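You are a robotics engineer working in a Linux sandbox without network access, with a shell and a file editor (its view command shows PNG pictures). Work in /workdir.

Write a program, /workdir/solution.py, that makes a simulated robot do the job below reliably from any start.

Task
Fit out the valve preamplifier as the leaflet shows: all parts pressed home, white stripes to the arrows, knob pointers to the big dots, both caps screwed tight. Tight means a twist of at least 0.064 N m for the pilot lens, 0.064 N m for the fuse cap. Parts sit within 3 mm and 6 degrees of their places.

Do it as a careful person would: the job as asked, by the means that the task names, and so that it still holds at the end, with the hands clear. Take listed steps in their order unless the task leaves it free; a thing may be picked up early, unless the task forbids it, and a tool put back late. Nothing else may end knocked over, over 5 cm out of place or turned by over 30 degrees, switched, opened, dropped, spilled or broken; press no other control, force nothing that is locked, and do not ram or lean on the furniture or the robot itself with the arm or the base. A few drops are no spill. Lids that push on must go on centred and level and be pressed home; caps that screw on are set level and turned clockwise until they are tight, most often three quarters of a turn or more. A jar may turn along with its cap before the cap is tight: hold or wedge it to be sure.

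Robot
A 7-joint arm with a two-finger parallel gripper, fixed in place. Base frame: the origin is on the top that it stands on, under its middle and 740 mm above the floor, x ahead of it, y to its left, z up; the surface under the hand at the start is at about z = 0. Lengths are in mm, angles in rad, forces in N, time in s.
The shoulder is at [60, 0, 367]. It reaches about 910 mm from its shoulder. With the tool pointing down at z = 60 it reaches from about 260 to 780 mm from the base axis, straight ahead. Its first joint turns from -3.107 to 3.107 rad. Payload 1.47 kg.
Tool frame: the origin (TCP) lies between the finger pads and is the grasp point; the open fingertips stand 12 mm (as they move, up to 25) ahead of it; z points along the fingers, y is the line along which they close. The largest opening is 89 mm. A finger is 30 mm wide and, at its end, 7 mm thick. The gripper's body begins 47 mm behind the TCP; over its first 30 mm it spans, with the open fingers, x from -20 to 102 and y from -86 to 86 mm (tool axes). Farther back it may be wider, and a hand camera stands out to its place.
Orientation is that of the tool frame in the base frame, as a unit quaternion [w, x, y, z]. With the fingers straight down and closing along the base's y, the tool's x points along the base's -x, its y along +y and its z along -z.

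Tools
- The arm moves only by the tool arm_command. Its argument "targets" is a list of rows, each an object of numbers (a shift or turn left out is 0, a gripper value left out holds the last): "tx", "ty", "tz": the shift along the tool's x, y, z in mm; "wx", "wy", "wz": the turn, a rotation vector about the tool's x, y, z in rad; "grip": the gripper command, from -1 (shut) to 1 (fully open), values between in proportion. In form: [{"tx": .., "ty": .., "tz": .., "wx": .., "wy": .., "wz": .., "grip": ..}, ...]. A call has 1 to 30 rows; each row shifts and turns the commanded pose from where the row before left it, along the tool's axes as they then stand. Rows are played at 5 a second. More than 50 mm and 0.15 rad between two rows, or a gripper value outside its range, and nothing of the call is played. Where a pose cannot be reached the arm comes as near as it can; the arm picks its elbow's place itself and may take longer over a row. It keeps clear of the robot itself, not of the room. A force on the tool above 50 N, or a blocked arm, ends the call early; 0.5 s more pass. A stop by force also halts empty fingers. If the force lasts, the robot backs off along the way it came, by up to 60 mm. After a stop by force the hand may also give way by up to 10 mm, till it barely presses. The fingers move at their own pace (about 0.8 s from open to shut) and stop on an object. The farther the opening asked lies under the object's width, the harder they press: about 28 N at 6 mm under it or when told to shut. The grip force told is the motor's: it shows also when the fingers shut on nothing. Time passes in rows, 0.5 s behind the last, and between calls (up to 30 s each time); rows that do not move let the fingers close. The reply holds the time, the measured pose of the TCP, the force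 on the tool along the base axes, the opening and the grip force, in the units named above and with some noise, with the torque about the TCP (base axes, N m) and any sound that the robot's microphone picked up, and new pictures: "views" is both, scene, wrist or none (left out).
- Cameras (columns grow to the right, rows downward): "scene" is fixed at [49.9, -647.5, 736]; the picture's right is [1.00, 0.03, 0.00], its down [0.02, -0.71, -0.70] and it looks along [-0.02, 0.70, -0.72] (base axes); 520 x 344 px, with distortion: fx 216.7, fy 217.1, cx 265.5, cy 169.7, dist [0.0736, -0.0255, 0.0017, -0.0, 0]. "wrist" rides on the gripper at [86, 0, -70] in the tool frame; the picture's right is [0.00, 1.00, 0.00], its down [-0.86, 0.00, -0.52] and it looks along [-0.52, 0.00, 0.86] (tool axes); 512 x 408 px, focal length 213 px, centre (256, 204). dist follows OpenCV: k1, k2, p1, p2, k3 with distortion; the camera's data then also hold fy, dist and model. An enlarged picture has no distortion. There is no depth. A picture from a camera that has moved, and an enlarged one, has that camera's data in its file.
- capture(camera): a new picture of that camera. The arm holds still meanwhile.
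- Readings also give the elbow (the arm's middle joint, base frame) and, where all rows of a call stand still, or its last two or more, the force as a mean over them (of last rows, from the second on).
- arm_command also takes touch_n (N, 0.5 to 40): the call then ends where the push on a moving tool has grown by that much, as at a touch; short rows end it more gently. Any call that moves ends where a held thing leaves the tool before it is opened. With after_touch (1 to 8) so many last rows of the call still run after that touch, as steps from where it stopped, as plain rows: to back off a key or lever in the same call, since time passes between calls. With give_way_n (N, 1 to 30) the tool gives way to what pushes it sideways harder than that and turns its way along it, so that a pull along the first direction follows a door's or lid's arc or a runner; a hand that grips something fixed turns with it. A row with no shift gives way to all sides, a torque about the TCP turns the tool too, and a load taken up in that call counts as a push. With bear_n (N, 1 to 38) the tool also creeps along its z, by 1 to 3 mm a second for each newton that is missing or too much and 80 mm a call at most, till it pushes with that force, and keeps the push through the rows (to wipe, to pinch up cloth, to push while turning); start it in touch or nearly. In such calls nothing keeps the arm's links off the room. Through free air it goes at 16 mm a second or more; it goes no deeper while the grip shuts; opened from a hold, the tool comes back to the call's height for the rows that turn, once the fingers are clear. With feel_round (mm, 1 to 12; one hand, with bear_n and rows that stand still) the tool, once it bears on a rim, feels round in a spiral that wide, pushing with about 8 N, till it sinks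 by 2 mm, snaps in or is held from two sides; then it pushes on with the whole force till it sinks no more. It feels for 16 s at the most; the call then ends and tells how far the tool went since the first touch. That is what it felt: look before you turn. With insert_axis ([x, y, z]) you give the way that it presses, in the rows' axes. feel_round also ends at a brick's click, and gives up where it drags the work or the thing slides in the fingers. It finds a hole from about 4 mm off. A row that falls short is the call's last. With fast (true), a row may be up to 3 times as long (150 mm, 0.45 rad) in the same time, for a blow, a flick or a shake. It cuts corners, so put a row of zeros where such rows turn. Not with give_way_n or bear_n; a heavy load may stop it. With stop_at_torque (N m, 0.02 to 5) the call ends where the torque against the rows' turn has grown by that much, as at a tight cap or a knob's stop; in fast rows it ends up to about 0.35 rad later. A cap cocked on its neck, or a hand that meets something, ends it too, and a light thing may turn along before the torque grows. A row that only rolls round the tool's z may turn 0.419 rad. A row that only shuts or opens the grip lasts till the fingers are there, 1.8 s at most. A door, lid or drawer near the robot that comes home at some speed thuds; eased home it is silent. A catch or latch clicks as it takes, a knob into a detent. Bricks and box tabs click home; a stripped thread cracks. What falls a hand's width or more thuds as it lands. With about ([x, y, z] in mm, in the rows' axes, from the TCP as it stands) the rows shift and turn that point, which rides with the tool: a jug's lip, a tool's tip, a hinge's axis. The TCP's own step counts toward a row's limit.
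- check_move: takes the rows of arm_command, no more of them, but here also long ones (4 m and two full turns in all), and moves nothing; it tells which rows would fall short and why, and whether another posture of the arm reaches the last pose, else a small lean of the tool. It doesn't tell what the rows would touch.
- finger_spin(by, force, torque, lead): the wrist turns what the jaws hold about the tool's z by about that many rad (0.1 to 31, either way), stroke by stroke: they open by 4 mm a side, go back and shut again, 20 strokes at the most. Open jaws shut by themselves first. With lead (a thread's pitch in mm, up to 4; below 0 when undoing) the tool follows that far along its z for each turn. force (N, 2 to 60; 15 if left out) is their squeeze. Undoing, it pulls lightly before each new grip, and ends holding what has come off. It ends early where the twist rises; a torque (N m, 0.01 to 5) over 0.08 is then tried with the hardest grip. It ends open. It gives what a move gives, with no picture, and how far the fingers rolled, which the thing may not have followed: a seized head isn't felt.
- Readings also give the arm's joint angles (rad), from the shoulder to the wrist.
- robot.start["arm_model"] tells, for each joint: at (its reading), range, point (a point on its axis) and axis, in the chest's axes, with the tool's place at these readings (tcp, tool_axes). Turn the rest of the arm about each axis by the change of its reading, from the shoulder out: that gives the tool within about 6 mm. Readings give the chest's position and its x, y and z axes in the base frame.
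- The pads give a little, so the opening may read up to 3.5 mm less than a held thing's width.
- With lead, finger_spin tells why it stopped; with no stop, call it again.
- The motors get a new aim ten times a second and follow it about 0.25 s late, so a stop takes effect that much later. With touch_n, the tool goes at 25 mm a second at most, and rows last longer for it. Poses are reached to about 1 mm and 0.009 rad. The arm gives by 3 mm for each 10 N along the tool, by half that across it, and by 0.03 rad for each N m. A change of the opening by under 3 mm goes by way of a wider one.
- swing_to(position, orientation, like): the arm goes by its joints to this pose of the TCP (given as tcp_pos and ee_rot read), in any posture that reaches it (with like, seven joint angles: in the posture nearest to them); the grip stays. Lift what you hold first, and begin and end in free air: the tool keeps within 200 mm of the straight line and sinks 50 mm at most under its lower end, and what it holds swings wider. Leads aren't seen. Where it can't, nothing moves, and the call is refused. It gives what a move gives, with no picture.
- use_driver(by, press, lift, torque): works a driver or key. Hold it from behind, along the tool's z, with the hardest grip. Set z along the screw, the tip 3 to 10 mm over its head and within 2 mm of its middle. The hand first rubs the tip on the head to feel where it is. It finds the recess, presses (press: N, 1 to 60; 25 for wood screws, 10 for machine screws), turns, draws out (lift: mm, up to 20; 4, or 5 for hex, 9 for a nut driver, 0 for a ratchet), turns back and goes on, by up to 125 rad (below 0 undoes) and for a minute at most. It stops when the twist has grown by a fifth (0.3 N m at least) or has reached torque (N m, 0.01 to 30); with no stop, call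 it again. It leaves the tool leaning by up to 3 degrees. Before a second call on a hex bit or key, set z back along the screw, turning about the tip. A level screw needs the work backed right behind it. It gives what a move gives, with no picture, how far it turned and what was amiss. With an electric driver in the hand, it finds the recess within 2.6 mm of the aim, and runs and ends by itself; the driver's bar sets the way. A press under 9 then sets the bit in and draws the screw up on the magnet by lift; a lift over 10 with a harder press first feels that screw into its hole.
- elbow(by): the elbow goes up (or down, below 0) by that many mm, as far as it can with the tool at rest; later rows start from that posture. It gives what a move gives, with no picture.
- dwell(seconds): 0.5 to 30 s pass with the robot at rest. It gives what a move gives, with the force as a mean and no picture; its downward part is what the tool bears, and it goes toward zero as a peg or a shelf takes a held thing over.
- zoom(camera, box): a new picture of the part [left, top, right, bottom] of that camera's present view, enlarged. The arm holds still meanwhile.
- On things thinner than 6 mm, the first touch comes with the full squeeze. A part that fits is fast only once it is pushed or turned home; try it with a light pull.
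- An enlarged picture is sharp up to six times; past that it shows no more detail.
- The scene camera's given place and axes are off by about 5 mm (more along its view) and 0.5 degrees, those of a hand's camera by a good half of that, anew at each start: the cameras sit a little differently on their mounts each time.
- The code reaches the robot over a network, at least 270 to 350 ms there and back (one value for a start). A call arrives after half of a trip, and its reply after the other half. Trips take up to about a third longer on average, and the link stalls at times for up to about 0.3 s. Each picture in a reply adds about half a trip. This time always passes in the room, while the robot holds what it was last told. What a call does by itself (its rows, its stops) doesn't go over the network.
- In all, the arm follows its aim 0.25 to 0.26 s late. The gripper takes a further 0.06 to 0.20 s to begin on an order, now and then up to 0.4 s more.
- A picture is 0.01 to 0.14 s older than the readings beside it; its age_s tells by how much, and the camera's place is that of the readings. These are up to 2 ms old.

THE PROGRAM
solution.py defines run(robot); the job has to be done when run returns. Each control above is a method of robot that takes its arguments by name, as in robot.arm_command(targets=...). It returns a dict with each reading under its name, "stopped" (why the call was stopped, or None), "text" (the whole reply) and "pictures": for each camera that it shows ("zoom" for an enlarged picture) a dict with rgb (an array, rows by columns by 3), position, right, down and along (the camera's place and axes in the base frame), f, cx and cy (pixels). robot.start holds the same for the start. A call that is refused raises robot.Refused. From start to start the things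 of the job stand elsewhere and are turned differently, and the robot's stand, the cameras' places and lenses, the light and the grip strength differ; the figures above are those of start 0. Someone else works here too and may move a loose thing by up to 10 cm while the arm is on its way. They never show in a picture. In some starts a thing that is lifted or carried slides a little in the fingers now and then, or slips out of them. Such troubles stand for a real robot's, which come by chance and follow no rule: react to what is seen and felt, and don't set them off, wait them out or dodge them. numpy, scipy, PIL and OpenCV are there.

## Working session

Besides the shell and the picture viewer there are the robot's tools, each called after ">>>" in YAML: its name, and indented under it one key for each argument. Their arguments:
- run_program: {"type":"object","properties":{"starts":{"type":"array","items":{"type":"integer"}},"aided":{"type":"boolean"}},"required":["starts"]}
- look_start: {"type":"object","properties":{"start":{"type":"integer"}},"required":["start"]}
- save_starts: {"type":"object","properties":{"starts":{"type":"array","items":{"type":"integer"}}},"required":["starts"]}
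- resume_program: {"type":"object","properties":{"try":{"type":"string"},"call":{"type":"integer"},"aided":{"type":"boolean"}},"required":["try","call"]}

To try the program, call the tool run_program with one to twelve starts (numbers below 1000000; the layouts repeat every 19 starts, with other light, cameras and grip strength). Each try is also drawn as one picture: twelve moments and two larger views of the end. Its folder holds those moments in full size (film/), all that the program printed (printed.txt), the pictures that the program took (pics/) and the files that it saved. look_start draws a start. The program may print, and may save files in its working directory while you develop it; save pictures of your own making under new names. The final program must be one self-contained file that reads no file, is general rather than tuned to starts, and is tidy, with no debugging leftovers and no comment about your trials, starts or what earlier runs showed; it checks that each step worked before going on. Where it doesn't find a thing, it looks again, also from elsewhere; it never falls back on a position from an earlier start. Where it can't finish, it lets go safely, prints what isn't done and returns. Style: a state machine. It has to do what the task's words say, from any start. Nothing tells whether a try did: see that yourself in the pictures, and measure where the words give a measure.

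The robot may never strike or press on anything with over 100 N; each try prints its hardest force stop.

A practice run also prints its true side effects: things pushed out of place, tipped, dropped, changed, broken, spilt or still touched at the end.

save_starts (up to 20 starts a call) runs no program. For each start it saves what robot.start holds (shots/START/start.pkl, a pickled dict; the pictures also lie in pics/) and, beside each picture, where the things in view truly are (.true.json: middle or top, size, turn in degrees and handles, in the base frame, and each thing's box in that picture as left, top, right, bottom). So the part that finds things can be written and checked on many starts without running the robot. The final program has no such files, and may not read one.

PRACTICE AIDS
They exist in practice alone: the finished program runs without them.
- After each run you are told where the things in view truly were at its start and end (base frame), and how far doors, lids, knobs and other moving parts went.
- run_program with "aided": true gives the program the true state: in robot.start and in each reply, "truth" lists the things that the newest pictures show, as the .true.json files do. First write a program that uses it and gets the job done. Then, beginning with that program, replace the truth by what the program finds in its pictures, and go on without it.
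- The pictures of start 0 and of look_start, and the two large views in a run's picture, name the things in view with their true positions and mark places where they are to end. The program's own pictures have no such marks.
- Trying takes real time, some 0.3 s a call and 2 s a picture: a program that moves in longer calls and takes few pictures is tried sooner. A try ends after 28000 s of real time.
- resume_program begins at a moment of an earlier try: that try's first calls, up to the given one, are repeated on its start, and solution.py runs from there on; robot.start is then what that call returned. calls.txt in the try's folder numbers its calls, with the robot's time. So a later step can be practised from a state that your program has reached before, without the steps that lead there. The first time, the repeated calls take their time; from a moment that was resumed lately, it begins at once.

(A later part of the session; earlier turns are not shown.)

```bash
cd /workdir; f=runs/024_start72/debug.txt; grep -n "^==\|^[a-z]" $f | cut -c1-130 | head -70
```

```text
2:calibrated ['0.94'] [ 390.  -276.5   -0. ] [-2.4  1.5 -2.  -1.  -1.5  1.3]
4:calibrated ['0.94'] [ 390.  -276.4    0. ] [-2.3  1.  -2.  -2.2 -1.5  1.3]
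5:survey [ 390.  -276.4    0. ] 180.0 19 [-2.301  1.034 -1.991 -0.002 -0.002  0.001]
6:early []
7:== left power valve t 128
22:== left power valve t 270
26:pick: there is no free way for the hand
29:== left power valve t 294
33:pick: there is no free way for the hand
36:== right power valve t 322
40:pick: there is no free way for the hand
43:== right power valve t 351
47:pick: there is no free way for the hand
50:== right power valve t 378
70:== rectifier t 558
81:== left power valve t 626
89:== left power valve t 674
98:put: the power valve did not go in
104:put: the power valve did not go in
110:put: the power valve did not go in
117:== left power valve t 883
126:== right power valve t 947
133:carry: the arm was stopped on its way: stopped in row 9: the held thing left the tool; the commanded pose is now the measured 
137:== right power valve t 1014
149:put: the power valve did not go in
155:put: the power valve did not go in
161:put: the power valve did not go in
167:== right power valve t 1256
177:== left pre valve t 1312
186:== middle pre valve t 1370
195:== right pre valve t 1430
205:== left shield t 1492
212:carry: the arm was stopped on its way: stopped in row 12: the held thing left the tool; the commanded pose is now the measured
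216:== left shield t 1547
223:carry: the shield has shifted in the fingers
230:== middle shield t 1612
239:== right shield t 1673
247:== right shield t 1720
257:== input transformer t 1790
266:== output transformer t 1846
274:== output transformer t 1911
289:== output transformer t 2042
299:== gain knob t 2110
```

```bash
cd /workdir; f=runs/024_start74/debug.txt; grep -n "^==\|^[a-z]\| push\|lack" $f | cut -c1-130 | head -70
```

```text
1:calibrated ['0.94'] [137.7 378.   -0. ] [-0.1  1.7 -0.1 -4.   4.1 -1.8]
4:calibrated ['0.94'] [137.8 378.1  -0. ] [-0.1  0.9 -0.2 -5.8  4.1 -1.5]
5:survey [137.8 378.1  -0. ] 13.2 19 [-0.087  0.917 -0.179 -0.006  0.004 -0.002]
6:early []
7:== left power valve t 135
12: identify power valve [445. 469.  19.] 0.30: [('power valve', '0.22', '0.37'), ('fuse cap', '0.22', '0.35'), ('rectifier', '0.1
17: no push among 0
18:== left power valve t 240
26:put: the power valve did not go in
32:== left power valve t 341
43:== right power valve t 404
56:== right power valve t 485
64:== right power valve t 537
72:== rectifier t 588
80:== rectifier t 664
90:== right power valve t 722
100:== left pre valve t 796
108:== left pre valve t 846
110: identify pre valve [546. -66.  16.] 0.22: [('pre valve', '0.26', '0.62'), ('pre valve', '0.26', '0.58'), ('fuse cap', '0.20',
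117:== left pre valve t 912
127:== left pre valve t 1001
138:the left pre valve does not sit right
146:== middle pre valve t 1141
156:== right pre valve t 1204
167:the right pre valve does not sit right
168: identify pre valve [199. 398.  95.] 1.00: [('pre valve', '0.25', '0.79'), ('lens', '0.17', '0.50'), ('black knob', '0.16', '0
178:== left pre valve t 1335
188:== left shield t 1397
197:== middle shield t 1450
207:== right shield t 1516
217:== input transformer t 1577
227:== output transformer t 1627
237:== gain knob t 1691
238: identify black knob [361. -25.  10.] 0.65: [('black knob', '0.51', '0.58'), ('black knob', '0.51', '0.57'), ('fuse cap', '0.3
239: study black knob [360.5 -24.3  10.2] [ 0. -0.  1.] mark 0.87 views 2 TRUE[-0.5 -0.7 -0.2] tilt 0/0 yaw 0.5
244:carry: the black knob has shifted in the fingers
251:== bass knob t 1748
252: identify red knob [469. 120.  10.] 0.59: [('red knob', '0.46', '0.69'), ('red knob', '0.46', '0.61'), ('lens', '0.20', '0.21'
260:== treble knob t 1802
261: identify red knob [289. -21.  10.] 0.57: [('red knob', '0.54', '0.72'), ('red knob', '0.54', '0.72'), ('lens', '0.24', '0.21'
272:== level knob t 1864
273: identify black knob [532.  90.  10.] 0.55: [('black knob', '0.59', '0.58'), ('black knob', '0.58', '0.60'), ('fuse cap', '0.4
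274: study black knob [532.2  90.   10.2] [0. 0. 1.] mark 0.87 views 2 TRUE[-0.2 -0.  -0.2] tilt 0/0 yaw -0.2
281:== bulb t 1912
291:== fuse t 1963
302:== pilot lens t 2023
310:== pilot lens t 2070
```

```bash
cd /workdir; f=runs/024_start82/debug.txt; grep -v "^ straighten\|^ in hand\|^ trim\|^ take miss" $f | cut -c1-170 | head -90
```

```text
calibrated ['0.91'] [207.9 289.   -0. ] [-0.8  2.5  3.1  2.  -2.6 -2.7]
calibrated ['0.90'] [207.9 289.    0. ] [-0.7  2.2  3.   1.2 -2.9 -2.8]
survey [207.9 289.    0. ] -3.3 19 [-0.695  2.236  3.035  0.001 -0.003 -0.003]
early []
 push -2.1 [184. 172.  65.] [ 1. 20.  0.] [0.29 0.07 0.96]
 pushed [-0.5  6.7 -0. ] [ 0.4 -0.6 -0.8] stopped in row 5: the force on the tool changed by as much as was asked; the commanded pose now lies on the row's line, as far a
 found again True [ -1.5 -13.   -0. ] 0.7
 lack 30.4 (1.6879667747426306, 0.007542860418749013)
 push -2.1 [183. 173.  65.] [ 1. 20. -0.] [0.29 0.07 0.96]
 pushed [-1.2  6.7 -0.3] [ 0.  -0.3  0.4] stopped in row 5: the force on the tool changed by as much as was asked; the commanded pose now lies on the row's line, as far a
 found again True [ -1.6 -12.9   0. ] 0.7
 lack 28.1 (3.424445895842069, 0.014719539057346848)
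 push -2.0 [181. 175.  65.] [ 1. 20. -0.] [0.29 0.07 0.96]
 pushed [0.1 5.9 0.4] [ 0.3  0.6 -0.6] stopped in row 5: the force on the tool changed by as much as was asked; the commanded pose now lies on the row's line, as far alon
 found again True [ -1.3 -13.6   0. ] 0.9
 lack 26.8 (4.299881781467436, 0.019513163434467656)
 push -1.6 [201. 176.  65.] [ 2. 20.  0.] [0.17 0.24 0.96]
 pushed [-0.9  5.5  0.2] [  8.8 -29.7  12.7] None
 found again True [ -1.5 -14.2  -0. ] 0.1
 lack 25.9 (5.114230228106887, 0.02131226671176398)
 push -0.9 [224. 175.  65.] [ 2. 20. -0.] [0.19 0.23 0.96]
 pushed [0.3 5.9 0.4] [  7.5 -28.2  11.3] None
 found again True [ -1.1 -13.9   0. ] 1.1
 lack 25.5 (5.623542302780078, 0.02040601590491615)
 push -0.9 [225. 175.  65.] [ 2. 20. -0.] [0.19 0.23 0.96]
 pushed [0.3 5.8 0.7] [ 0.6 -1.7  0.3] stopped in row 6: the force on the tool changed by as much as was asked; the commanded pose now lies on the row's line, as far alon
 found again True [ -1.  -14.6   0. ] 1.2
 lack 25.6 (5.451924354231835, 0.020818381003719827)
 push -0.9 [225. 175.  65.] [ 2. 20. -0.] [0.19 0.23 0.96]
 pushed [ 0.   5.8 -0.2] [  6.7 -29.    8.6] None
 found again True [ -1.1 -14.    0. ] 1.1
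 lack 25.1 (5.946265963440545, 0.020290119201544422)
== left power valve t 462
 identify power valve [396. 663.  20.] 0.29: [('power valve', '0.25', '0.49'), ('power valve', '0.25', '0.45')]
 study power valve [397.1 663.6  18. ] [ 0.19 -0.98 -0.01] mark 0.81 views 2 TRUE[-0.1 -0.6  1. ] tilt 90/91
 plan 3.2 [337. 515.   6.] slant 45 gap 3.5 w 36.8
 still there: share 0.54 moved [-0.5 -0.6 -0.4] mark 1.2 0.62
 fixture 0.86 [ 0.3  0.2 -0. ] in hand: 0.58/0.58 [ 0.    0.   -0.05] share 0.48 moved [-0.2 -0.   0.1] 0.2 mark 1.3 0.76 TRUE[-0.3 -0.3  0.4] tilt 1/0 yaw 0.5
== left power valve t 519
 identify power valve [337. 515.  59.] 0.25: [('power valve', '0.34', '0.61'), ('power valve', '0.34', '0.61'), ('pre valve', '0.23', '0.42'), ('rectifier', '0.21', '0.40
 study power valve [337.5 515.   59.4] [-0.  0.  1.] mark 0.67 views 2 TRUE[ 0.5  0.  -0.4] tilt 0/0 yaw -0.2
 plan 0.0 seat slant 0 gap 7.0 w 36.8
 still there: share 0.63 moved [ 0.4 -0.  -0. ] mark 0.0 0.00
 fixture 0.78 [ 0.5  0.2 -0. ] in hand: 0.62/0.62 [-1.  0.  0.] share 0.54 moved [-0.  -0.  -0.1] 0.0 mark 0.0 0.00 TRUE[ 0.6 -0.4  0. ] tilt 0/0 yaw -0.6
 seated: share 0.59 [0.1 0.2 0.6] mark 0.0 0.00 TRUE[-0.1  0.4 -0. ] tilt 0/0 yaw -0.5
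 seated: share 0.63 [ 0.3  0.2 -0.2] mark 1.3 0.64 TRUE[-0.1  0.4 -0. ] tilt 0/0 yaw -0.5
== right power valve t 582
 identify power valve [366. 725.  19.] 0.21: [('fuse cap', '0.13', '0.33'), ('power valve', '0.13', '0.32'), ('black knob', '0.12', '0.35'), ('power valve', '0.12', '0.36
 study black knob [359.5 712.5  10.1] [-0. -0.  1.] mark 0.00 views 5 TRUE[  69.5 -421.5   -0.1] tilt 0/0 yaw 6.0
 seek power valve [366. 725.  20.] 130 [([304.0, 638.0, 40.0], 0.09), ([362.0, 723.0, 20.0], 0.09), ([339.0, 606.0, 38.0], 0.08), ([332.0, 814.0, 15.0], 0.08)]
== right power valve t 621
 identify power valve [304. 638.  40.] 0.09: [('shield', '0.24', '0.36'), ('fuse', '0.17', '0.38'), ('fuse', '0.16', '0.18'), ('fuse', '0.16', '0.16')]
 study shield [325.2 640.9  33.2] [ 0.99  0.01 -0.15] mark 1.00 views 2 TRUE[  96.8 -492.9    9.8] tilt 0/99
== right power valve t 632
 identify power valve [427. 146.  53.] 0.21: [('shield', '0.48', '0.69'), ('power valve', '0.13', '0.24'), ('rectifier', '0.12', '0.18'), ('power valve', '0.12', '0.21')]
 study shield [421.4 147.7  43.6] [-0. -0.  1.] mark 1.00 views 2 TRUE[ 0.6  0.3 -0.6] tilt 0/0
 seek power valve [427. 146.  20.] 130 [([422.0, 150.0, 53.0], 0.2), ([425.0, 148.0, 53.0], 0.12), ([500.0, 209.0, 69.0], 0.11), ([531.0, 223.0, 159.0], 0.1)]
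== right power valve t 656
 identify power valve [390.  79.  53.] 0.15: [('shield', '0.55', '0.64')]
 study shield [388.5  76.6  43.5] [ 0. -0.  1.] mark 1.00 views 2 TRUE[ 0.5  0.4 -0.5] tilt 0/0
 seek power valve [390.  79.  20.] 130 [([422.0, 148.0, 53.0], 0.2), ([424.0, 145.0, 53.0], 0.12), ([423.0, 185.0, 15.0], 0.07), ([353.0, 190.0, 108.0], 0.07)]
== rectifier t 677
 identify rectifier [275. 436.  46.] 0.49: [('rectifier', '0.42', '0.52'), ('rectifier', '0.41', '0.52'), ('pre valve', '0.24', '0.43'), ('power valve', '0.20', '0.40')]
 study rectifier [274.5 435.4  46.7] [ 0. -0.  1.] mark 0.73 views 4 TRUE[ 0.5 -0.4  0.3] tilt 0/0 yaw 1.0
 plan 0.0 seat slant 0 gap 7.0 w 28
 still there: share 0.61 moved [-0.4  0.5  0. ] mark 0.0 0.00
 fixture 0.90 [ 0.4 -0.2 -0. ] in hand: 0.70/0.70 [0. 0. 0.] share 0.57 moved [-0. -0. -0.] 0.1 mark 0.0 0.00 TRUE[ 0.2  0.4 -0.4] tilt 1/0 yaw 0.6
 seated: share 0.67 [-0.   0.2  1.5] mark 0.0 0.00 TRUE[0.3 0.1 0.5] tilt 0/0 yaw 0.5
 seated: share 0.59 [0.3 0.  0.1] mark 0.3 0.75 TRUE[0.3 0.1 0.5] tilt 0/0 yaw 0.5
== right power valve t 762
 identify power valve [500. 209.  69.] 0.11: [('fuse', '0.19', '0.38'), ('shield', '0.16', '0.21'), ('black knob', '0.14', '0.36'), ('shield', '0.12', '0.17')]
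 study black knob [515.2 199.8 118.9] [-1.    0.02  0.06] mark 0.00 views 5 TRUE[ -99.2   20.2 -108.9] tilt 0/87
== right power valve t 796
 identify power valve [531. 223. 159.] 0.10: [('fuse', '0.21', '0.47'), ('fuse', '0.13', '0.40'), ('fuse', '0.13', '0.31')]
== right power valve t 804
 identify power valve [530. 195. 159.] 0.09: [('fuse', '0.23', '0.29'), ('fuse', '0.21', '0.41'), ('fuse', '0.20', '0.41'), ('black knob', '0.17', '0.26')]
== right power valve t 813
 identify power valve [534. 163. 159.] 0.09: [('shield', '0.19', '0.21'), ('fuse', '0.18', '0.43'), ('fuse', '0.16', '0.41'), ('fuse', '0.16', '0.27')]
== right power valve t 823
 identify power valve [332. 814.  15.] 0.08: [('fuse', '0.16', '0.46'), ('shield', '0.15', '0.27')]
== right power valve t 835
 identify power valve [353. 190. 108.] 0.07: [('fuse', '0.19', '0.34'), ('black knob', '0.18', '0.40'), ('fuse', '0.17', '0.22'), ('fuse', '0.16', '0.19')]
 study black knob [358.8 191.6  10.1] [-0. -0. -1.] mark 0.00 views 5 TRUE[57.2 28.4 -0.1] tilt 0/180
== right power valve t 866
 identify power valve [202. 516.  60.] 0.03: [('black knob', '0.14', '0.05'), ('fuse cap', '0.13', '0.11'), ('red knob', '0.11', '0.05')]
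== right power valve t 876
 seek power valve [206. 295.  -0.] 700 [([127.0, 435.0, 53.0], 0.34), ([421.0, 148.0, 53.0], 0.27), ([129.0, 437.0, 53.0], 0.2), ([365.0, 726.0, 15.0], 0.2)]
== right power valve t 951
 identify power valve [365. 726.  15.] 0.20: [('fuse cap', '0.14', '0.43'), ('fuse', '0.13', '0.40'), ('fuse', '0.13', '0.39'), ('black knob', '0.13', '0.39')]
 study fuse cap [360.3 714.2  13. ] [-0.81  0.55  0.19] mark 1.00 views 2 
```

```bash
cd /workdir; f=runs/024_start72/debug.txt; sed -n '7,176p' $f | grep -v "^ straighten\|^ take miss" | cut -c1-210 | sed 's/ trim.*put/ put/'
```

```text
== left power valve t 128
 identify power valve [ 694. -400.   17.] 0.32: [('power valve', '0.38', '0.62'), ('power valve', '0.38', '0.63'), ('rectifier', '0.15', '0.32'), ('pre valve', '0.11', '0.28')]
 study power valve [ 693.7 -398.2   19.2] [0.97 0.24 0.02] mark 0.76 views 2 TRUE[ 1.3  0.2 -0.2] tilt 90/89
 no plan; take cost 1.7
 push 2.0 [ 681. -367.   52.] [  6. -22.   0.] [-0.25  0.16  0.96]
 pushed [  5.7 -22.4   3. ] [-0.4  1.5  4.8] None
 identify power valve [ 698. -416.   19.] 0.38: [('power valve', '0.35', '0.70'), ('shield', '0.22', '0.29'), ('rectifier', '0.17', '0.41'), ('fuse', '0.16', '0.23')]
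 study power valve [ 697.4 -404.1   18.6] [0.96 0.29 0.01] mark 0.87 views 2 TRUE[ 0.6  0.1 -0.6] tilt 90/89
 plan 3.8 [  43. -540.   18.] slant 90 gap 7.0 w 32
 still there: share 0.73 moved [-0.1 -0.3 -0.6] mark 2.0 0.77
 in hand: 0.58/0.58 [1.   0.   0.05] share 0.49 moved [-0.2  0.  -0. ] 0.2 mark 0.1 0.52 TRUE[ 0.1  0.3 -0.6] tilt 91/90
 put [0.3 0.3 1.2] [ 0.5  0.1 -0.3] False
== left power valve t 270
 identify power valve [  90. -565.   18.] 0.35: [('power valve', '0.37', '0.70'), ('power valve', '0.36', '0.70'), ('shield', '0.26', '0.35'), ('fuse', '0.21', '0.50')]
 study power valve [  90.5 -564.1   18.8] [ 0.9  -0.44  0.01] mark 0.82 views 2 TRUE[ 0.5  0.1 -0.8] tilt 90/89
 plan 3.2 [-150. -501.   18.] slant 90 gap 7.0 w 36.8
pick: there is no free way for the hand
 recover [ -58. -537.   86.] [-0.2  0.  -0.1] 89.0 None [-2.03, 0.621, 0.103, 2.035, 1.33, 0.579, -2.094] None
== left power valve t 294
 identify power valve [  91. -564.   19.] 0.37: [('power valve', '0.37', '0.70'), ('power valve', '0.37', '0.70'), ('shield', '0.27', '0.33'), ('fuse', '0.22', '0.36')]
 study power valve [  90.6 -564.2   18.4] [ 0.9  -0.44  0.01] mark 0.82 views 2 TRUE[ 0.4  0.2 -0.4] tilt 90/89
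 plan 3.2 [-150. -501.   18.] slant 90 gap 7.0 w 36.8
pick: there is no free way for the hand
 recover [ -58. -537.   86.] [ 0.9  0.1 -0.8] 89.0 None [-2.747, 0.873, 0.845, 2.138, 0.424, 0.178, -1.545] None
== right power valve t 322
 identify power valve [  91. -564.   18.] 0.37: [('power valve', '0.36', '0.68'), ('power valve', '0.36', '0.68'), ('shield', '0.26', '0.36'), ('fuse', '0.22', '0.44')]
 study power valve [  90.5 -564.4   18.6] [ 0.9  -0.44  0.01] mark 0.81 views 2 TRUE[ 0.5  0.4 -0.6] tilt 90/90
 plan 3.2 [-150. -501.   18.] slant 90 gap 7.0 w 36.8
pick: there is no free way for the hand
 recover [ -57. -537.   88.] [0.4 0.2 0. ] 89.0 None [-2.751, 0.871, 0.848, 2.142, 0.396, 0.176, -1.52] None
== right power valve t 351
 identify power valve [  90. -564.   19.] 0.36: [('power valve', '0.38', '0.68'), ('power valve', '0.38', '0.68'), ('shield', '0.28', '0.35'), ('fuse', '0.21', '0.39')]
 study power valve [  90.4 -564.4   18.7] [ 0.9  -0.44  0.01] mark 0.80 views 2 TRUE[ 0.6  0.4 -0.7] tilt 90/90
 plan 3.2 [-150. -501.   18.] slant 90 gap 7.0 w 36.8
pick: there is no free way for the hand
 recover [ -56. -537.   86.] [ 0.5 -0.1 -0.4] 89.0 None [-2.279, 0.658, 0.382, 2.051, 1.187, 0.45, -2.051] None
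== right power valve t 378
 identify power valve [  90. -564.   19.] 0.38: [('power valve', '0.37', '0.71'), ('power valve', '0.37', '0.71'), ('shield', '0.25', '0.34'), ('fuse', '0.21', '0.47')]
 study power valve [  90.2 -564.    18.7] [ 0.9  -0.44  0.01] mark 0.82 views 2 TRUE[ 0.8  0.  -0.7] tilt 90/89
 no plan; take cost 0.8
 push 1.1 [ 107. -531.   30.] [-10. -21.   0.] [-0. -0.  1.]
 pushed [-10.  -20.1   0.9] [-0.6  0.3 -0.2] None
 identify power valve [  82. -580.   19.] 0.37: [('power valve', '0.38', '0.59'), ('shield', '0.18', '0.28'), ('fuse', '0.18', '0.38'), ('rectifier', '0.16', '0.39')]
 study power valve [  77.8 -592.    18.6] [ 0.91 -0.42  0.01] mark 0.00 views 5 TRUE[0.2 1.  0.4] tilt 90/90
 plan 3.4 [-150. -501.   18.] slant 90 gap 7.0 w 36.8
 still there: share 0.72 moved [ 0.4 -0.1 -0.2] mark 65.2 0.46
 identify power valve [  78. -592.   19.] 0.38: [('power valve', '0.40', '0.72'), ('power valve', '0.39', '0.72'), ('shield', '0.23', '0.30'), ('fuse', '0.20', '0.50')]
 study power valve [  77.3 -591.7   19.1] [ 0.9  -0.43  0.01] mark 0.32 views 4 TRUE[ 0.7  0.7 -0.1] tilt 90/90
 plan 3.4 [-150. -501.   18.] slant 90 gap 7.0 w 36.8
 still there: share 0.72 moved [0.2 0.2 0.2] mark 7.6 0.35
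 in hand: 0.64/0.64 [2. 0. 0.] share 0.39 moved [0. 0. 0.] 0.1 mark 0.0 0.00 TRUE[ 0.6 -0.9 -0.5] tilt 90/90
 put [-0.4 -0.4  1. ] [-0.6 -0.3  1.1] False
== rectifier t 558
 identify rectifier [ 704. -491.   46.] 0.37: [('rectifier', '0.52', '0.63'), ('rectifier', '0.52', '0.63'), ('pre valve', '0.24', '0.54'), ('power valve', '0.21', '0.33')]
 study rectifier [ 702.4 -489.9   46.6] [-0.  0.  1.] mark 0.40 views 2 TRUE[-0.4  0.9  0.4] tilt 0/0 yaw -0.1
 plan 1.0 seat slant 30 gap 7.0 w 28
 still there: share 0.63 moved [ 0.3  0.  -0. ] mark 0.0 0.00
 fixture 0.91 [-0.1  0.1  0. ] in hand: 0.54/0.54 [-1.  0.  0.] share 0.44 moved [0.1 0.  0. ] 0.1 mark 0.0 0.00 TRUE[1.9 0.3 0.5] tilt 1/0 yaw 0.0
 put [-0.2  0.2  0. ] [0.  1.7 0.1] True
 seated: share 0.72 [0.  0.  0.5] mark 0.0 0.00 TRUE[0.  0.4 0.5] tilt 0/0 yaw 0.0
 seated: share 0.70 [0.  0.1 0.4] mark 0.8 0.77 TRUE[0.  0.4 0.5] tilt 0/0 yaw 0.0
== left power valve t 626
 identify power valve [-114. -541.   18.] 0.40: [('power valve', '0.34', '0.74'), ('power valve', '0.33', '0.74'), ('shield', '0.22', '0.33'), ('fuse', '0.20', '0.60')]
 study power valve [-110.9 -537.7   18.4] [ 0.66 -0.75 -0.  ] mark 0.49 views 2 TRUE[-0.1 -0.3 -0.4] tilt 90/90
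 plan 3.1 [-164. -524.   18.] slant 75 gap 7.0 w 36.8
 still there: share 0.72 moved [ 1.  -1.2  1.3] mark 3.9 0.24
 in hand: 0.60/0.60 [0. 0. 0.] share 0.34 moved [-0.2  0.  -0.3] 0.3 mark 0.0 0.00 TRUE[ 0.6 -0.4 -0.1] tilt 91/90
 put [-0.1  0.1  1.6] [-0.6  0.4  0.2] False
== left power valve t 674
 identify power valve [-114. -541.   18.] 0.34: [('power valve', '0.46', '0.72'), ('power valve', '0.45', '0.73'), ('shield', '0.22', '0.29'), ('fuse', '0.19', '0.51')]
 study power valve [-115.5 -542.7   18.6] [ 0.95 -0.3   0.01] mark 0.34 views 4 TRUE[ 0.5  0.7 -0.6] tilt 90/90
 plan 1.4 seat slant 45 gap 7.0 w 36.8
 still there: share 0.68 moved [-0.   0.1  0.4] mark 0.0 0.00
 fixture 0.85 [0.1 0.3 0. ] in hand: 0.80/0.80 [1. 0. 0.] share 0.55 moved [-0.1  0.  -0.1] 0.2 mark 0.0 0.00 TRUE[ 0.1  0.3 -0.6] tilt 0/0 yaw 143.3
 put [ 0.4 -0.9 13. ] [ 0.2 -0.1  0.8] False felt [ 1.1 -1.2 11.5] [0.  0.  8.9] False None
put: the power valve did not go in
 recover [ 516. -330.  152.] [0.  0.  8.9] 36.2 None [0.361, 0.7, -0.967, 2.183, -1.012, 0.108, 2.032] TRUE[-0.8  0.7  0.5] tilt 2/0 yaw 145.3
 replan 0.3 seat
 fixture 0.86 [-0.1  0.2  0. ] in hand: 0.73/0.70 [ 2. -1.  0.] share 0.44 moved [0.1 0.  0.1] 0.2 mark 0.0 0.00 TRUE[ 0.3 -1.7 -0.7] tilt 2/0 yaw 147.0
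 put [ 1.1  0.1 15.1] [0.3 0.1 0.5] False felt [-3.3  2.  12.4] [ 4.  -1.6  7.1] False None
put: the power valve did not go in
 recover [ 511. -327.  153.] [ 4.  -1.6  7.1] 36.5 None [-0.609, 0.435, 0.12, 2.162, -1.709, 0.623, 2.368] TRUE[ 0.5  0.5 -0.2] tilt 2/2 yaw 147.6
 replan 0.3 seat
 fixture 0.88 [-0.1  0.5  0. ] in hand: 0.82/0.82 [ 1. -1.  0.] share 0.61 moved [0.2 0.  0.1] 0.5 mark 0.0 0.00 TRUE[-0.2  1.  -0.1] tilt 2/1 yaw 148.2
 put [ 0.2 -0.6 12.3] [ 0.  -0.2  0.1] False felt [ 0.1  0.5 12. ] [-2.7  1.5  7.2] False None
put: the power valve did not go in
 recover [ 514. -327.  152.] [-2.7  1.5  7.2] 36.5 None [-0.648, 0.449, 0.166, 2.136, -1.628, 0.639, 2.293] TRUE[ 0.2  0.  -0.1] tilt 1/0 yaw 148.9
 replan 1.4 [ 601. -337.    6.]
 fixture 0.95 [ 0.2  1.6 -0. ] found again False [-0.2  0.7 -0. ] 0.1
 in hand: 0.66/0.66 [0.   0.   0.05] share 0.46 moved [-0.1  0.  -0. ] 0.2 mark 0.0 0.00 TRUE[ 0.6 -1.5 -0.2] tilt 2/0 yaw 148.1
 put [ 0.4  0.3 10.6] [ 0.6  1.  -0.3] False felt [ 2.7  4.4 -0.2] [-0.6  0.8  0.3] False stopped in row 3: it sank and bears again, or is held f
== left power valve t 883
 identify power valve [ 601. -336.   59.] 0.46: [('power valve', '0.33', '0.71'), ('power valve', '0.33', '0.71'), ('pre valve', '0.25', '0.50'), ('black knob', '0.20', '0.38')]
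 study power valve [ 603.1 -334.    59.3] [-0. -0.  1.] mark 0.41 views 2 TRUE[-0.1 -0.  -0.3] tilt 0/0 yaw -0.1
 plan 0.0 seat slant 0 gap 7.0 w 36.8
 still there: share 0.78 moved [ 0.3  0.2 -0. ] mark 0.8 0.47
 fixture 0.95 [-0.   0.2 -0. ] in hand: 0.60/0.53 [ 3.   0.  -0.1] share 0.62 moved [-0.1 -0.  -0. ] 0.0 mark 0.3 0.70 TRUE[-0.2 -0.4 -0.6] tilt 0/0 yaw -0.1
 put [0.2 0.5 0.4] [ 0.6  2.9 -0.2] True
 seated: share 0.76 [-0.   0.1 -0.2] mark 0.2 0.51 TRUE[ 0.   0.4 -0. ] tilt 0/0 yaw 0.0
== right power valve t 947
 identify power valve [447. -48.  18.] 0.27: [('power valve', '0.35', '0.66'), ('power valve', '0.33', '0.69'), ('pre valve', '0.12', '0.33')]
 study power valve [447.9 -47.5  18.8] [-0.81 -0.58  0.01] mark 0.74 views 2 TRUE[0.1 0.5 0.2] tilt 90/89
 plan 2.4 seat slant 60 gap 7.0 w 36.8
 still there: share 0.71 moved [-1.2 -0.7  0.8] mark 1.6 0.64
carry: the arm was stopped on its way: stopped in row 9: the held thing left the tool; the commanded pose is now the measured one
 recover [457. -88. 285.] [-1.1 -0.1 -0.6] 0.0 stopped in row 9: the held thing left the tool; the commanded pose is now the measured one [-0.298, -0.316, -0.035, 2.581, 0.504, 0.672, 1.754] TRUE[ -20.3  122.  
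 seek power valve [457. -88.  20.] 200 [([440.0, 37.0, 17.0], 0.38), ([600.0, -122.0, 53.0], 0.29), ([601.0, -119.0, 53.0], 0.19), ([428.0, 48.0, 16.0], 0.18)]
== right power valve t 1014
 identify power valve [440.  37.  17.] 0.38: [('power valve', '0.49', '0.73'), ('power valve', '0.49', '0.73'), ('shield', '0.22', '0.32'), ('pre valve', '0.22', '0.38')]
 study power valve [440.7  37.2  18.9] [-0.78  0.62  0.01] mark 0.00 views 5 TRUE[ 0.3 -0.2  0.1] tilt 90/90
 plan 2.6 [ 607. -200.    6.] slant 60 gap 7.0 w 36.8
 still there: share 0.63 moved [-0.1  0.1 -0.1] mark 16.0 0.60
 identify power valve [441.  37.  19.] 0.49: [('power valve', '0.36', '0.58'), ('power valve', '0.36', '0.63'), ('shield', '0.19', '0.21'), ('fuse', '0.18', '0.40')]
 study power valve [441.   37.1  19. ] [-0.79  0.62  0.01] mark 0.38 views 2 TRUE[ 0.  -0.1  0. ] tilt 90/89
 plan 1.4 seat slant 45 gap 7.0 w 36.8
 still there: share 0.74 moved [-0.2  0.7 -0.1] mark 0.0 0.00
 fixture 0.88 [0.4 0.5 0. ] in hand: 0.66/0.66 [ 1. -1.  0.] share 0.49 moved [ 0.1 -0.   0.1] 0.3 mark 0.0 0.00 TRUE[ 0.3 -1.8  0.2] tilt 2/0 yaw 151.4
 put [ 0.2  0.4 13.9] [-0.1  1.4  1.2] False felt [-0.2  8.5 10.6] [1.1 0.2 7.4] False None
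put: the power valve did not go in
 recover [ 450. -321.  148.] [1.1 0.2 7.4] 36.7 None [-0.162, 0.405, -0.311, 2.255, -1.386, 0.672, 2.429] TRUE[-0.1 -1.7  0.6] tilt 5/3 yaw 151.8
 replan 0.4 seat
 fixture 0.86 [0.3 0.3 0. ] in hand: 0.68/0.68 [ 2. -1.  0.] share 0.38 moved [0.1 0.  0. ] 0.1 mark 0.0 0.00 TRUE[-0.2 -2.2  0.8] tilt 2/0 yaw 151.8
 put [ 0.8 -0.2 13.3] [-0.1  0.3  0.4] False felt [ 0.9 -2.  13.1] [0.1 0.8 6.7] False None
put: the power valve did not go in
 recover [ 452. -332.  151.] [0.1 0.8 6.7] 36.4 None [-0.773, 0.396, 0.293, 2.238, -1.515, 0.808, 2.4] TRUE[ 0.3 -3.5  0.8] tilt 8/0 yaw 152.0
 replan 0.4 seat
 fixture 0.86 [-0.   0.4  0. ] in hand: 0.68/0.68 [0.   1.   0.05] share 0.23 moved [-0.1  0.  -0.1] 0.4 mark 0.0 0.00 TRUE[-0.4 -3.6  1. ] tilt 8/1 yaw 152.1
 put [ 0.8  0.1 12.6] [-0.2 -0.6  0.3] False felt [-0.  -0.5 12.8] [0.9 1.2 6. ] False None
put: the power valve did not go in
 recover [ 451. -331.  150.] [0.9 1.2 6. ] 36.4 None [-0.773, 0.398, 0.297, 2.231, -1.485, 0.819, 2.395] TRUE[-0.5 -4.1  1.1] tilt 8/0 yaw 151.4
 replan 1.4 [ 667. -202.    7.]
 fixture 0.92 [0.5 0.4 0. ] in hand: 0.80/0.80 [1. 1. 0.] share 0.30 moved [-0.1 -0.  -0.1] 0.3 mark 0.0 0.00 TRUE[3.9 2.6 0.8] tilt 8/0 yaw 152.1
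 put [ 0.2 -0.5 11.8] [-0.1 -0.2  0.4] False felt [-6.9 -6.  -0.4] [-0.8  0.5 -0.4] False stopped in row 3: it sank and bears again, or is held f
== right power valve t 1256
 identify power valve [ 667. -202.   60.] 0.36: [('power valve', '0.37', '0.66'), ('power valve', '0.37', '0.66'), ('pre valve', '0.26', '0.50'), ('shield', '0.23', '0.19')]
 study power valve [ 665.4 -201.8   59.3] [-0.  0.  1.] mark 0.58 views 2 TRUE[-0.4 -0.2 -0.3] tilt 0/0 yaw -0.2
 plan 0.0 seat slant 0 gap 7.0 w 36.8
 still there: share 0.73 moved [-0.3  0.1  0. ] mark 0.0 0.00
 fixture 0.94 [-0.1  0.1 -0. ] in hand: 0.58/0.57 [2. 1. 0.] share 0.64 moved [0. 0. 0.] 0.1 mark 2.0 0.24 TRUE[ 0.2 -0.1 -0.4] tilt 0/0 yaw 0.1
 put [0.2 0.4 0.1] [-1.1  0.  -0.5] True
 seated: share 0.71 [0.2 0.1 0.2] mark 0.0 0.00 TRUE[ 0.   0.4 -0. ] tilt 0/0 yaw 0.0
 seated: share 0.70 [0.2 0.1 0. ] mark 0.1 0.77 TRUE[ 0.   0.4 -0. ] tilt 0/0 yaw 0.0
```

```bash
cd /workdir; f=runs/024_start72/debug.txt; sed -n '205,300p' $f | grep -v "^ straighten\|^ take miss" | cut -c1-200 | sed 's/ trim.*put/ put/; s/^\( identify[^:]*: [^)]*)[^)]*)\).*/\1/'
```

```text
== left shield t 1492
 identify shield [ -17. -386.   43.] 0.66: [('shield', '0.62', '0.70'), ('shield', '0.62', '0.69')
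 study shield [ -16.8 -385.9   43.3] [-0.  0.  1.] mark 1.00 views 2 TRUE[-0.2 -0.1 -0.3] tilt 0/0
 plan 0.7 seat slant 0 gap 7.0 w 39.4
 still there: share 0.47 moved [ 0.3  0.2 -0. ] mark 0.0 1.00
carry: the arm was stopped on its way: stopped in row 12: the held thing left the tool; the commanded pose is now the measured one
 recover [ 199. -411.  274.] [ 1.6  0.1 -0.1] 0.1 stopped in row 12: the held thing left the tool; the commanded pose is now the measured one [-1.408, -0.054, 0.162, 2.26, 0.005, 0.937, 1.784] TRUE[-1
 seek shield [ 199. -411.   20.] 200 [([58.0, -462.0, 43.0], 0.59), ([58.0, -462.0, 43.0], 0.55), ([84.0, -253.0, 43.0], 0.45), ([82.0, -249.0, 43.0], 0.34)]
== left shield t 1547
 identify shield [  65. -206.   43.] 0.65: [('shield', '0.46', '0.67'), ('shield', '0.46', '0.67')
 study shield [  64.7 -205.6   43. ] [0. 0. 1.] mark 1.00 views 2 TRUE[ 0.3 -0.4 -0. ] tilt 0/0
 plan 0.8 seat slant 15 gap 7.0 w 39.4
 still there: share 0.74 moved [-0.8  0.3 -0. ] mark 0.0 1.00
 fixture 0.94 [-0.1  0.2  0. ] in hand: 0.71/0.29 [10. -1.  0.] share 0.31 SLID? 0.54 moved [4.1 0.  9.3] 1.0 mark 0.0 0.00 TRUE[ 0.6  0.1 -1.2] tilt 1/1
carry: the shield has shifted in the fingers
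 recover [ 449. -285.  233.] [ 0.2 -0.7 -1. ] 38.5 None [-1.244, 0.197, 0.529, 2.133, 0.223, 0.862, 1.374] TRUE[ 0.6  0.1 -1.2] tilt 1/1
 replan 0.7 seat
 fixture 0.92 [-0.3  0.   0. ] in hand: 0.88/0.88 [0. 0. 0.] share 0.53 moved [-0.  0. -0.] 0.2 mark 0.0 0.00 TRUE[0.1 0.3 0. ] tilt 1/0
 put [0.7 0.9 4. ] [-1.1  2.6  0.7] True
 seated: share 0.90 [-0.2  0.5 -0.3] mark 0.0 1.00 TRUE[ 0.   0.4 -0.5] tilt 0/0
== middle shield t 1612
 identify shield [  59. -462.   43.] 0.60: [('shield', '0.56', '0.70'), ('shield', '0.56', '0.70')
 study shield [  59.  -461.4   43.3] [-0.  0.  1.] mark 1.00 views 2 TRUE[ 0.   0.4 -0.3] tilt 0/0
 plan 0.7 seat slant 0 gap 7.0 w 39.4
 still there: share 0.66 moved [ 0.1 -0.3 -0. ] mark 0.0 1.00
 fixture 0.92 [0.  0.2 0. ] in hand: 0.74/0.74 [0. 0. 0.] share 0.67 moved [ 0.   0.  -0.2] 0.3 mark 0.0 0.00 TRUE[-0.3 -0.3 -0.2] tilt 0/0
 put [0.3 0.5 0.1] [ 0.4 -0.3  0.6] True
 seated: share 0.80 [ 0.3  0.5 -0.6] mark 0.0 1.00 TRUE[ 0.   0.4 -0.5] tilt 0/0
== right shield t 1673
 identify shield [  84. -253.   43.] 0.45: [('shield', '0.59', '0.60'), ('shield', '0.42', '0.41')
 study shield [  83.5 -249.7   43.2] [ 0.  0. -1.] mark 1.00 views 2 TRUE[-0.5 -0.3 -0.2] tilt 180/180
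 plan 4.1 [539.   2.  20.] slant 120 gap 7.0 w 39.4
 still there: share 0.83 moved [-0.8  1.7  0.1] mark 0.0 1.00
 in hand: 0.56/0.56 [1.   0.   0.05] share 0.47 moved [0.1 0.  0.2] 0.1 mark 0.0 0.00 TRUE[-0.2 -1.  -0.4] tilt 90/90
 put [ 0.1  0.3 -0.3] [0.8 0.8 0. ] False
== right shield t 1720
 identify shield [558. -37.  20.] 0.59: [('shield', '0.40', '0.65'), ('shield', '0.40', '0.65')
 study shield [558.4 -37.   19.5] [ 0.44 -0.9   0.  ] mark 1.00 views 2 TRUE[-0.4 -0.  -0.5] tilt 90/90
 plan 2.1 seat slant 45 gap 7.0 w 39.4
 still there: share 0.68 moved [-0.3 -0.2 -0.4] mark 0.0 1.00
 fixture 0.96 [-0.2 -0.  -0. ] in hand: 0.72/0.61 [2. 0. 0.] share 0.50 moved [-0.  -0.   0.1] 0.0 mark 0.0 0.00 TRUE[-0.9 -0.8 -2.3] tilt 2/0
 put [0.6 0.8 1.9] [0.7 1.6 0.9] True
 seated: share 0.82 [-0.   0.2  0. ] mark 0.0 1.00 TRUE[ 0.   0.4 -0.4] tilt 0/0
== input transformer t 1790
 identify input transformer [ 759. -123.   35.] 0.46: [('input transformer', '0.51', '0.59'), ('input transformer', '0.50', '0.59')
 study input transformer [ 759.5 -122.8   34.8] [-0. -0.  1.] mark 0.66 views 2 TRUE[0.5 0.8 0.2] tilt 0/0 yaw -1.2
 plan 0.3 seat slant 15 gap 7.0 w 34.8
 still there: share 0.50 moved [ 0.3  0.4 -0. ] mark 1.1 0.73
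 fixture 0.93 [ 0.   0.4 -0. ] in hand: 0.61/0.60 [0. 2. 0.] share 0.53 moved [-0.3  0.  -0.4] 0.1 mark 0.0 0.67 TRUE[ 0.8  0.6 -0.1] tilt 0/0 yaw -1.1
 put [ 0.1  0.3 11.8] [-1.3  0.   0.2] False felt [-0.3 -0.1 -0.1] [-0.6 -1.3 -1.1] True stopped in row 3: it sank and bears again, or is held 
 seated: share 0.78 [ 0.1 -0.1 -0.4] mark 0.5 0.64 TRUE[ 0.   0.4 -0. ] tilt 0/0 yaw -1.0
== output transformer t 1846
 identify output transformer [ 596. -427.   17.] 0.35: [('output transformer', '0.33', '0.63'), ('output transformer', '0.32', '0.64')
 study output transformer [ 594.4 -426.7   18.1] [-0.06 -1.   -0.  ] mark 0.00 views 5 TRUE[-0.4  0.7 -0.1] tilt 90/90
 plan 3.3 [561.  -2.  17.] slant 90 gap 7.0 w 34.8
 still there: share 0.79 moved [-0.1 -0.8 -1.5] mark 0.0 0.00
 in hand: 0.70/0.70 [1. 0. 0.] share 0.36 moved [ 0.2 -0.   0.3] 0.4 mark 0.0 0.00 TRUE[-0.5  0.8 -0.9] tilt 90/90
 put [ 0.6 -0.   0.8] [ 0.5 -0.7 -0.3] False
== output transformer t 1911
 identify output transformer [558. -37.  17.] 0.33: [('output transformer', '0.34', '0.50'), ('output transformer', '0.34', '0.51')
 study output transformer [563.  -37.1  17.5] [-0.06 -1.   -0.03] mark 0.00 views 5 TRUE[-0.   1.1 -0.5] tilt 90/92
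 plan 2.6 [ 607. -200.    6.] slant 45 gap 7.0 w 34.8
 still there: share 0.72 moved [-0.   0.7 -2. ] mark 21.6 0.48
 identify output transformer [563. -37.  17.] 0.34: [('output transformer', '0.47', '0.66'), ('output transformer', '0.47', '0.67')
 study output transformer [562.8 -36.4  17.1] [-0.07 -1.   -0.04] mark 0.00 views 5 TRUE[ 0.2  0.4 -0.1] tilt 90/92
 plan 2.6 [ 607. -200.    6.] slant 60 gap 7.0 w 34.8
 still there: share 0.80 moved [ 0.5 -0.2 -0.7] mark 23.8 0.38
 fixture 0.87 [-2.  -0.1 -0. ] found again False [-1.4  1.7 -0. ] 0.8
 in hand: 0.62/0.62 [-1.  0.  0.] share 0.81 moved [-0.5 -0.  -0.2] 0.3 mark 0.0 0.00 TRUE[ 0.5  0.2 -0.4] tilt 2/0 yaw 154.8
 put [-0.2  0.6  0.7] [-0.2 -0.7 -0.6] False
== output transformer t 2042
 identify output transformer [ 605. -199.   41.] 0.47: [('output transformer', '0.38', '0.52'), ('output transformer', '0.38', '0.52')
 study output transformer [ 604.2 -198.8   41.1] [ 0. -0.  1.] mark 0.54 views 3 TRUE[-0.2  0.8 -0.1] tilt 0/0 yaw 0.6
 plan 0.3 seat slant 0 gap 7.0 w 34.8
 still there: share 0.61 moved [ 0.  -0.2 -0. ] mark 0.0 0.00
 fixture 0.93 [-0.2  0.2 -0. ] in hand: 0.82/0.82 [0. 0. 0.] share 0.50 moved [0.1 0.  0.2] 0.1 mark 0.0 0.00 TRUE[-0.4 -0.5  0.1] tilt 0/0 yaw 0.8
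 put [-0.   0.5 -0.3] [ 1.   0.3 -2.9] True
 seated: share 0.76 [-0.2  0.2 -0.3] mark 0.0 0.00 TRUE[0.  0.4 0. ] tilt 0/0 yaw 1.0
 seated: share 0.77 [-0.1 -0.2  0.2] mark 0.1 0.77 TRUE[0.  0.4 0. ] tilt 0/0 yaw 1.0
== gain knob t 2110
```

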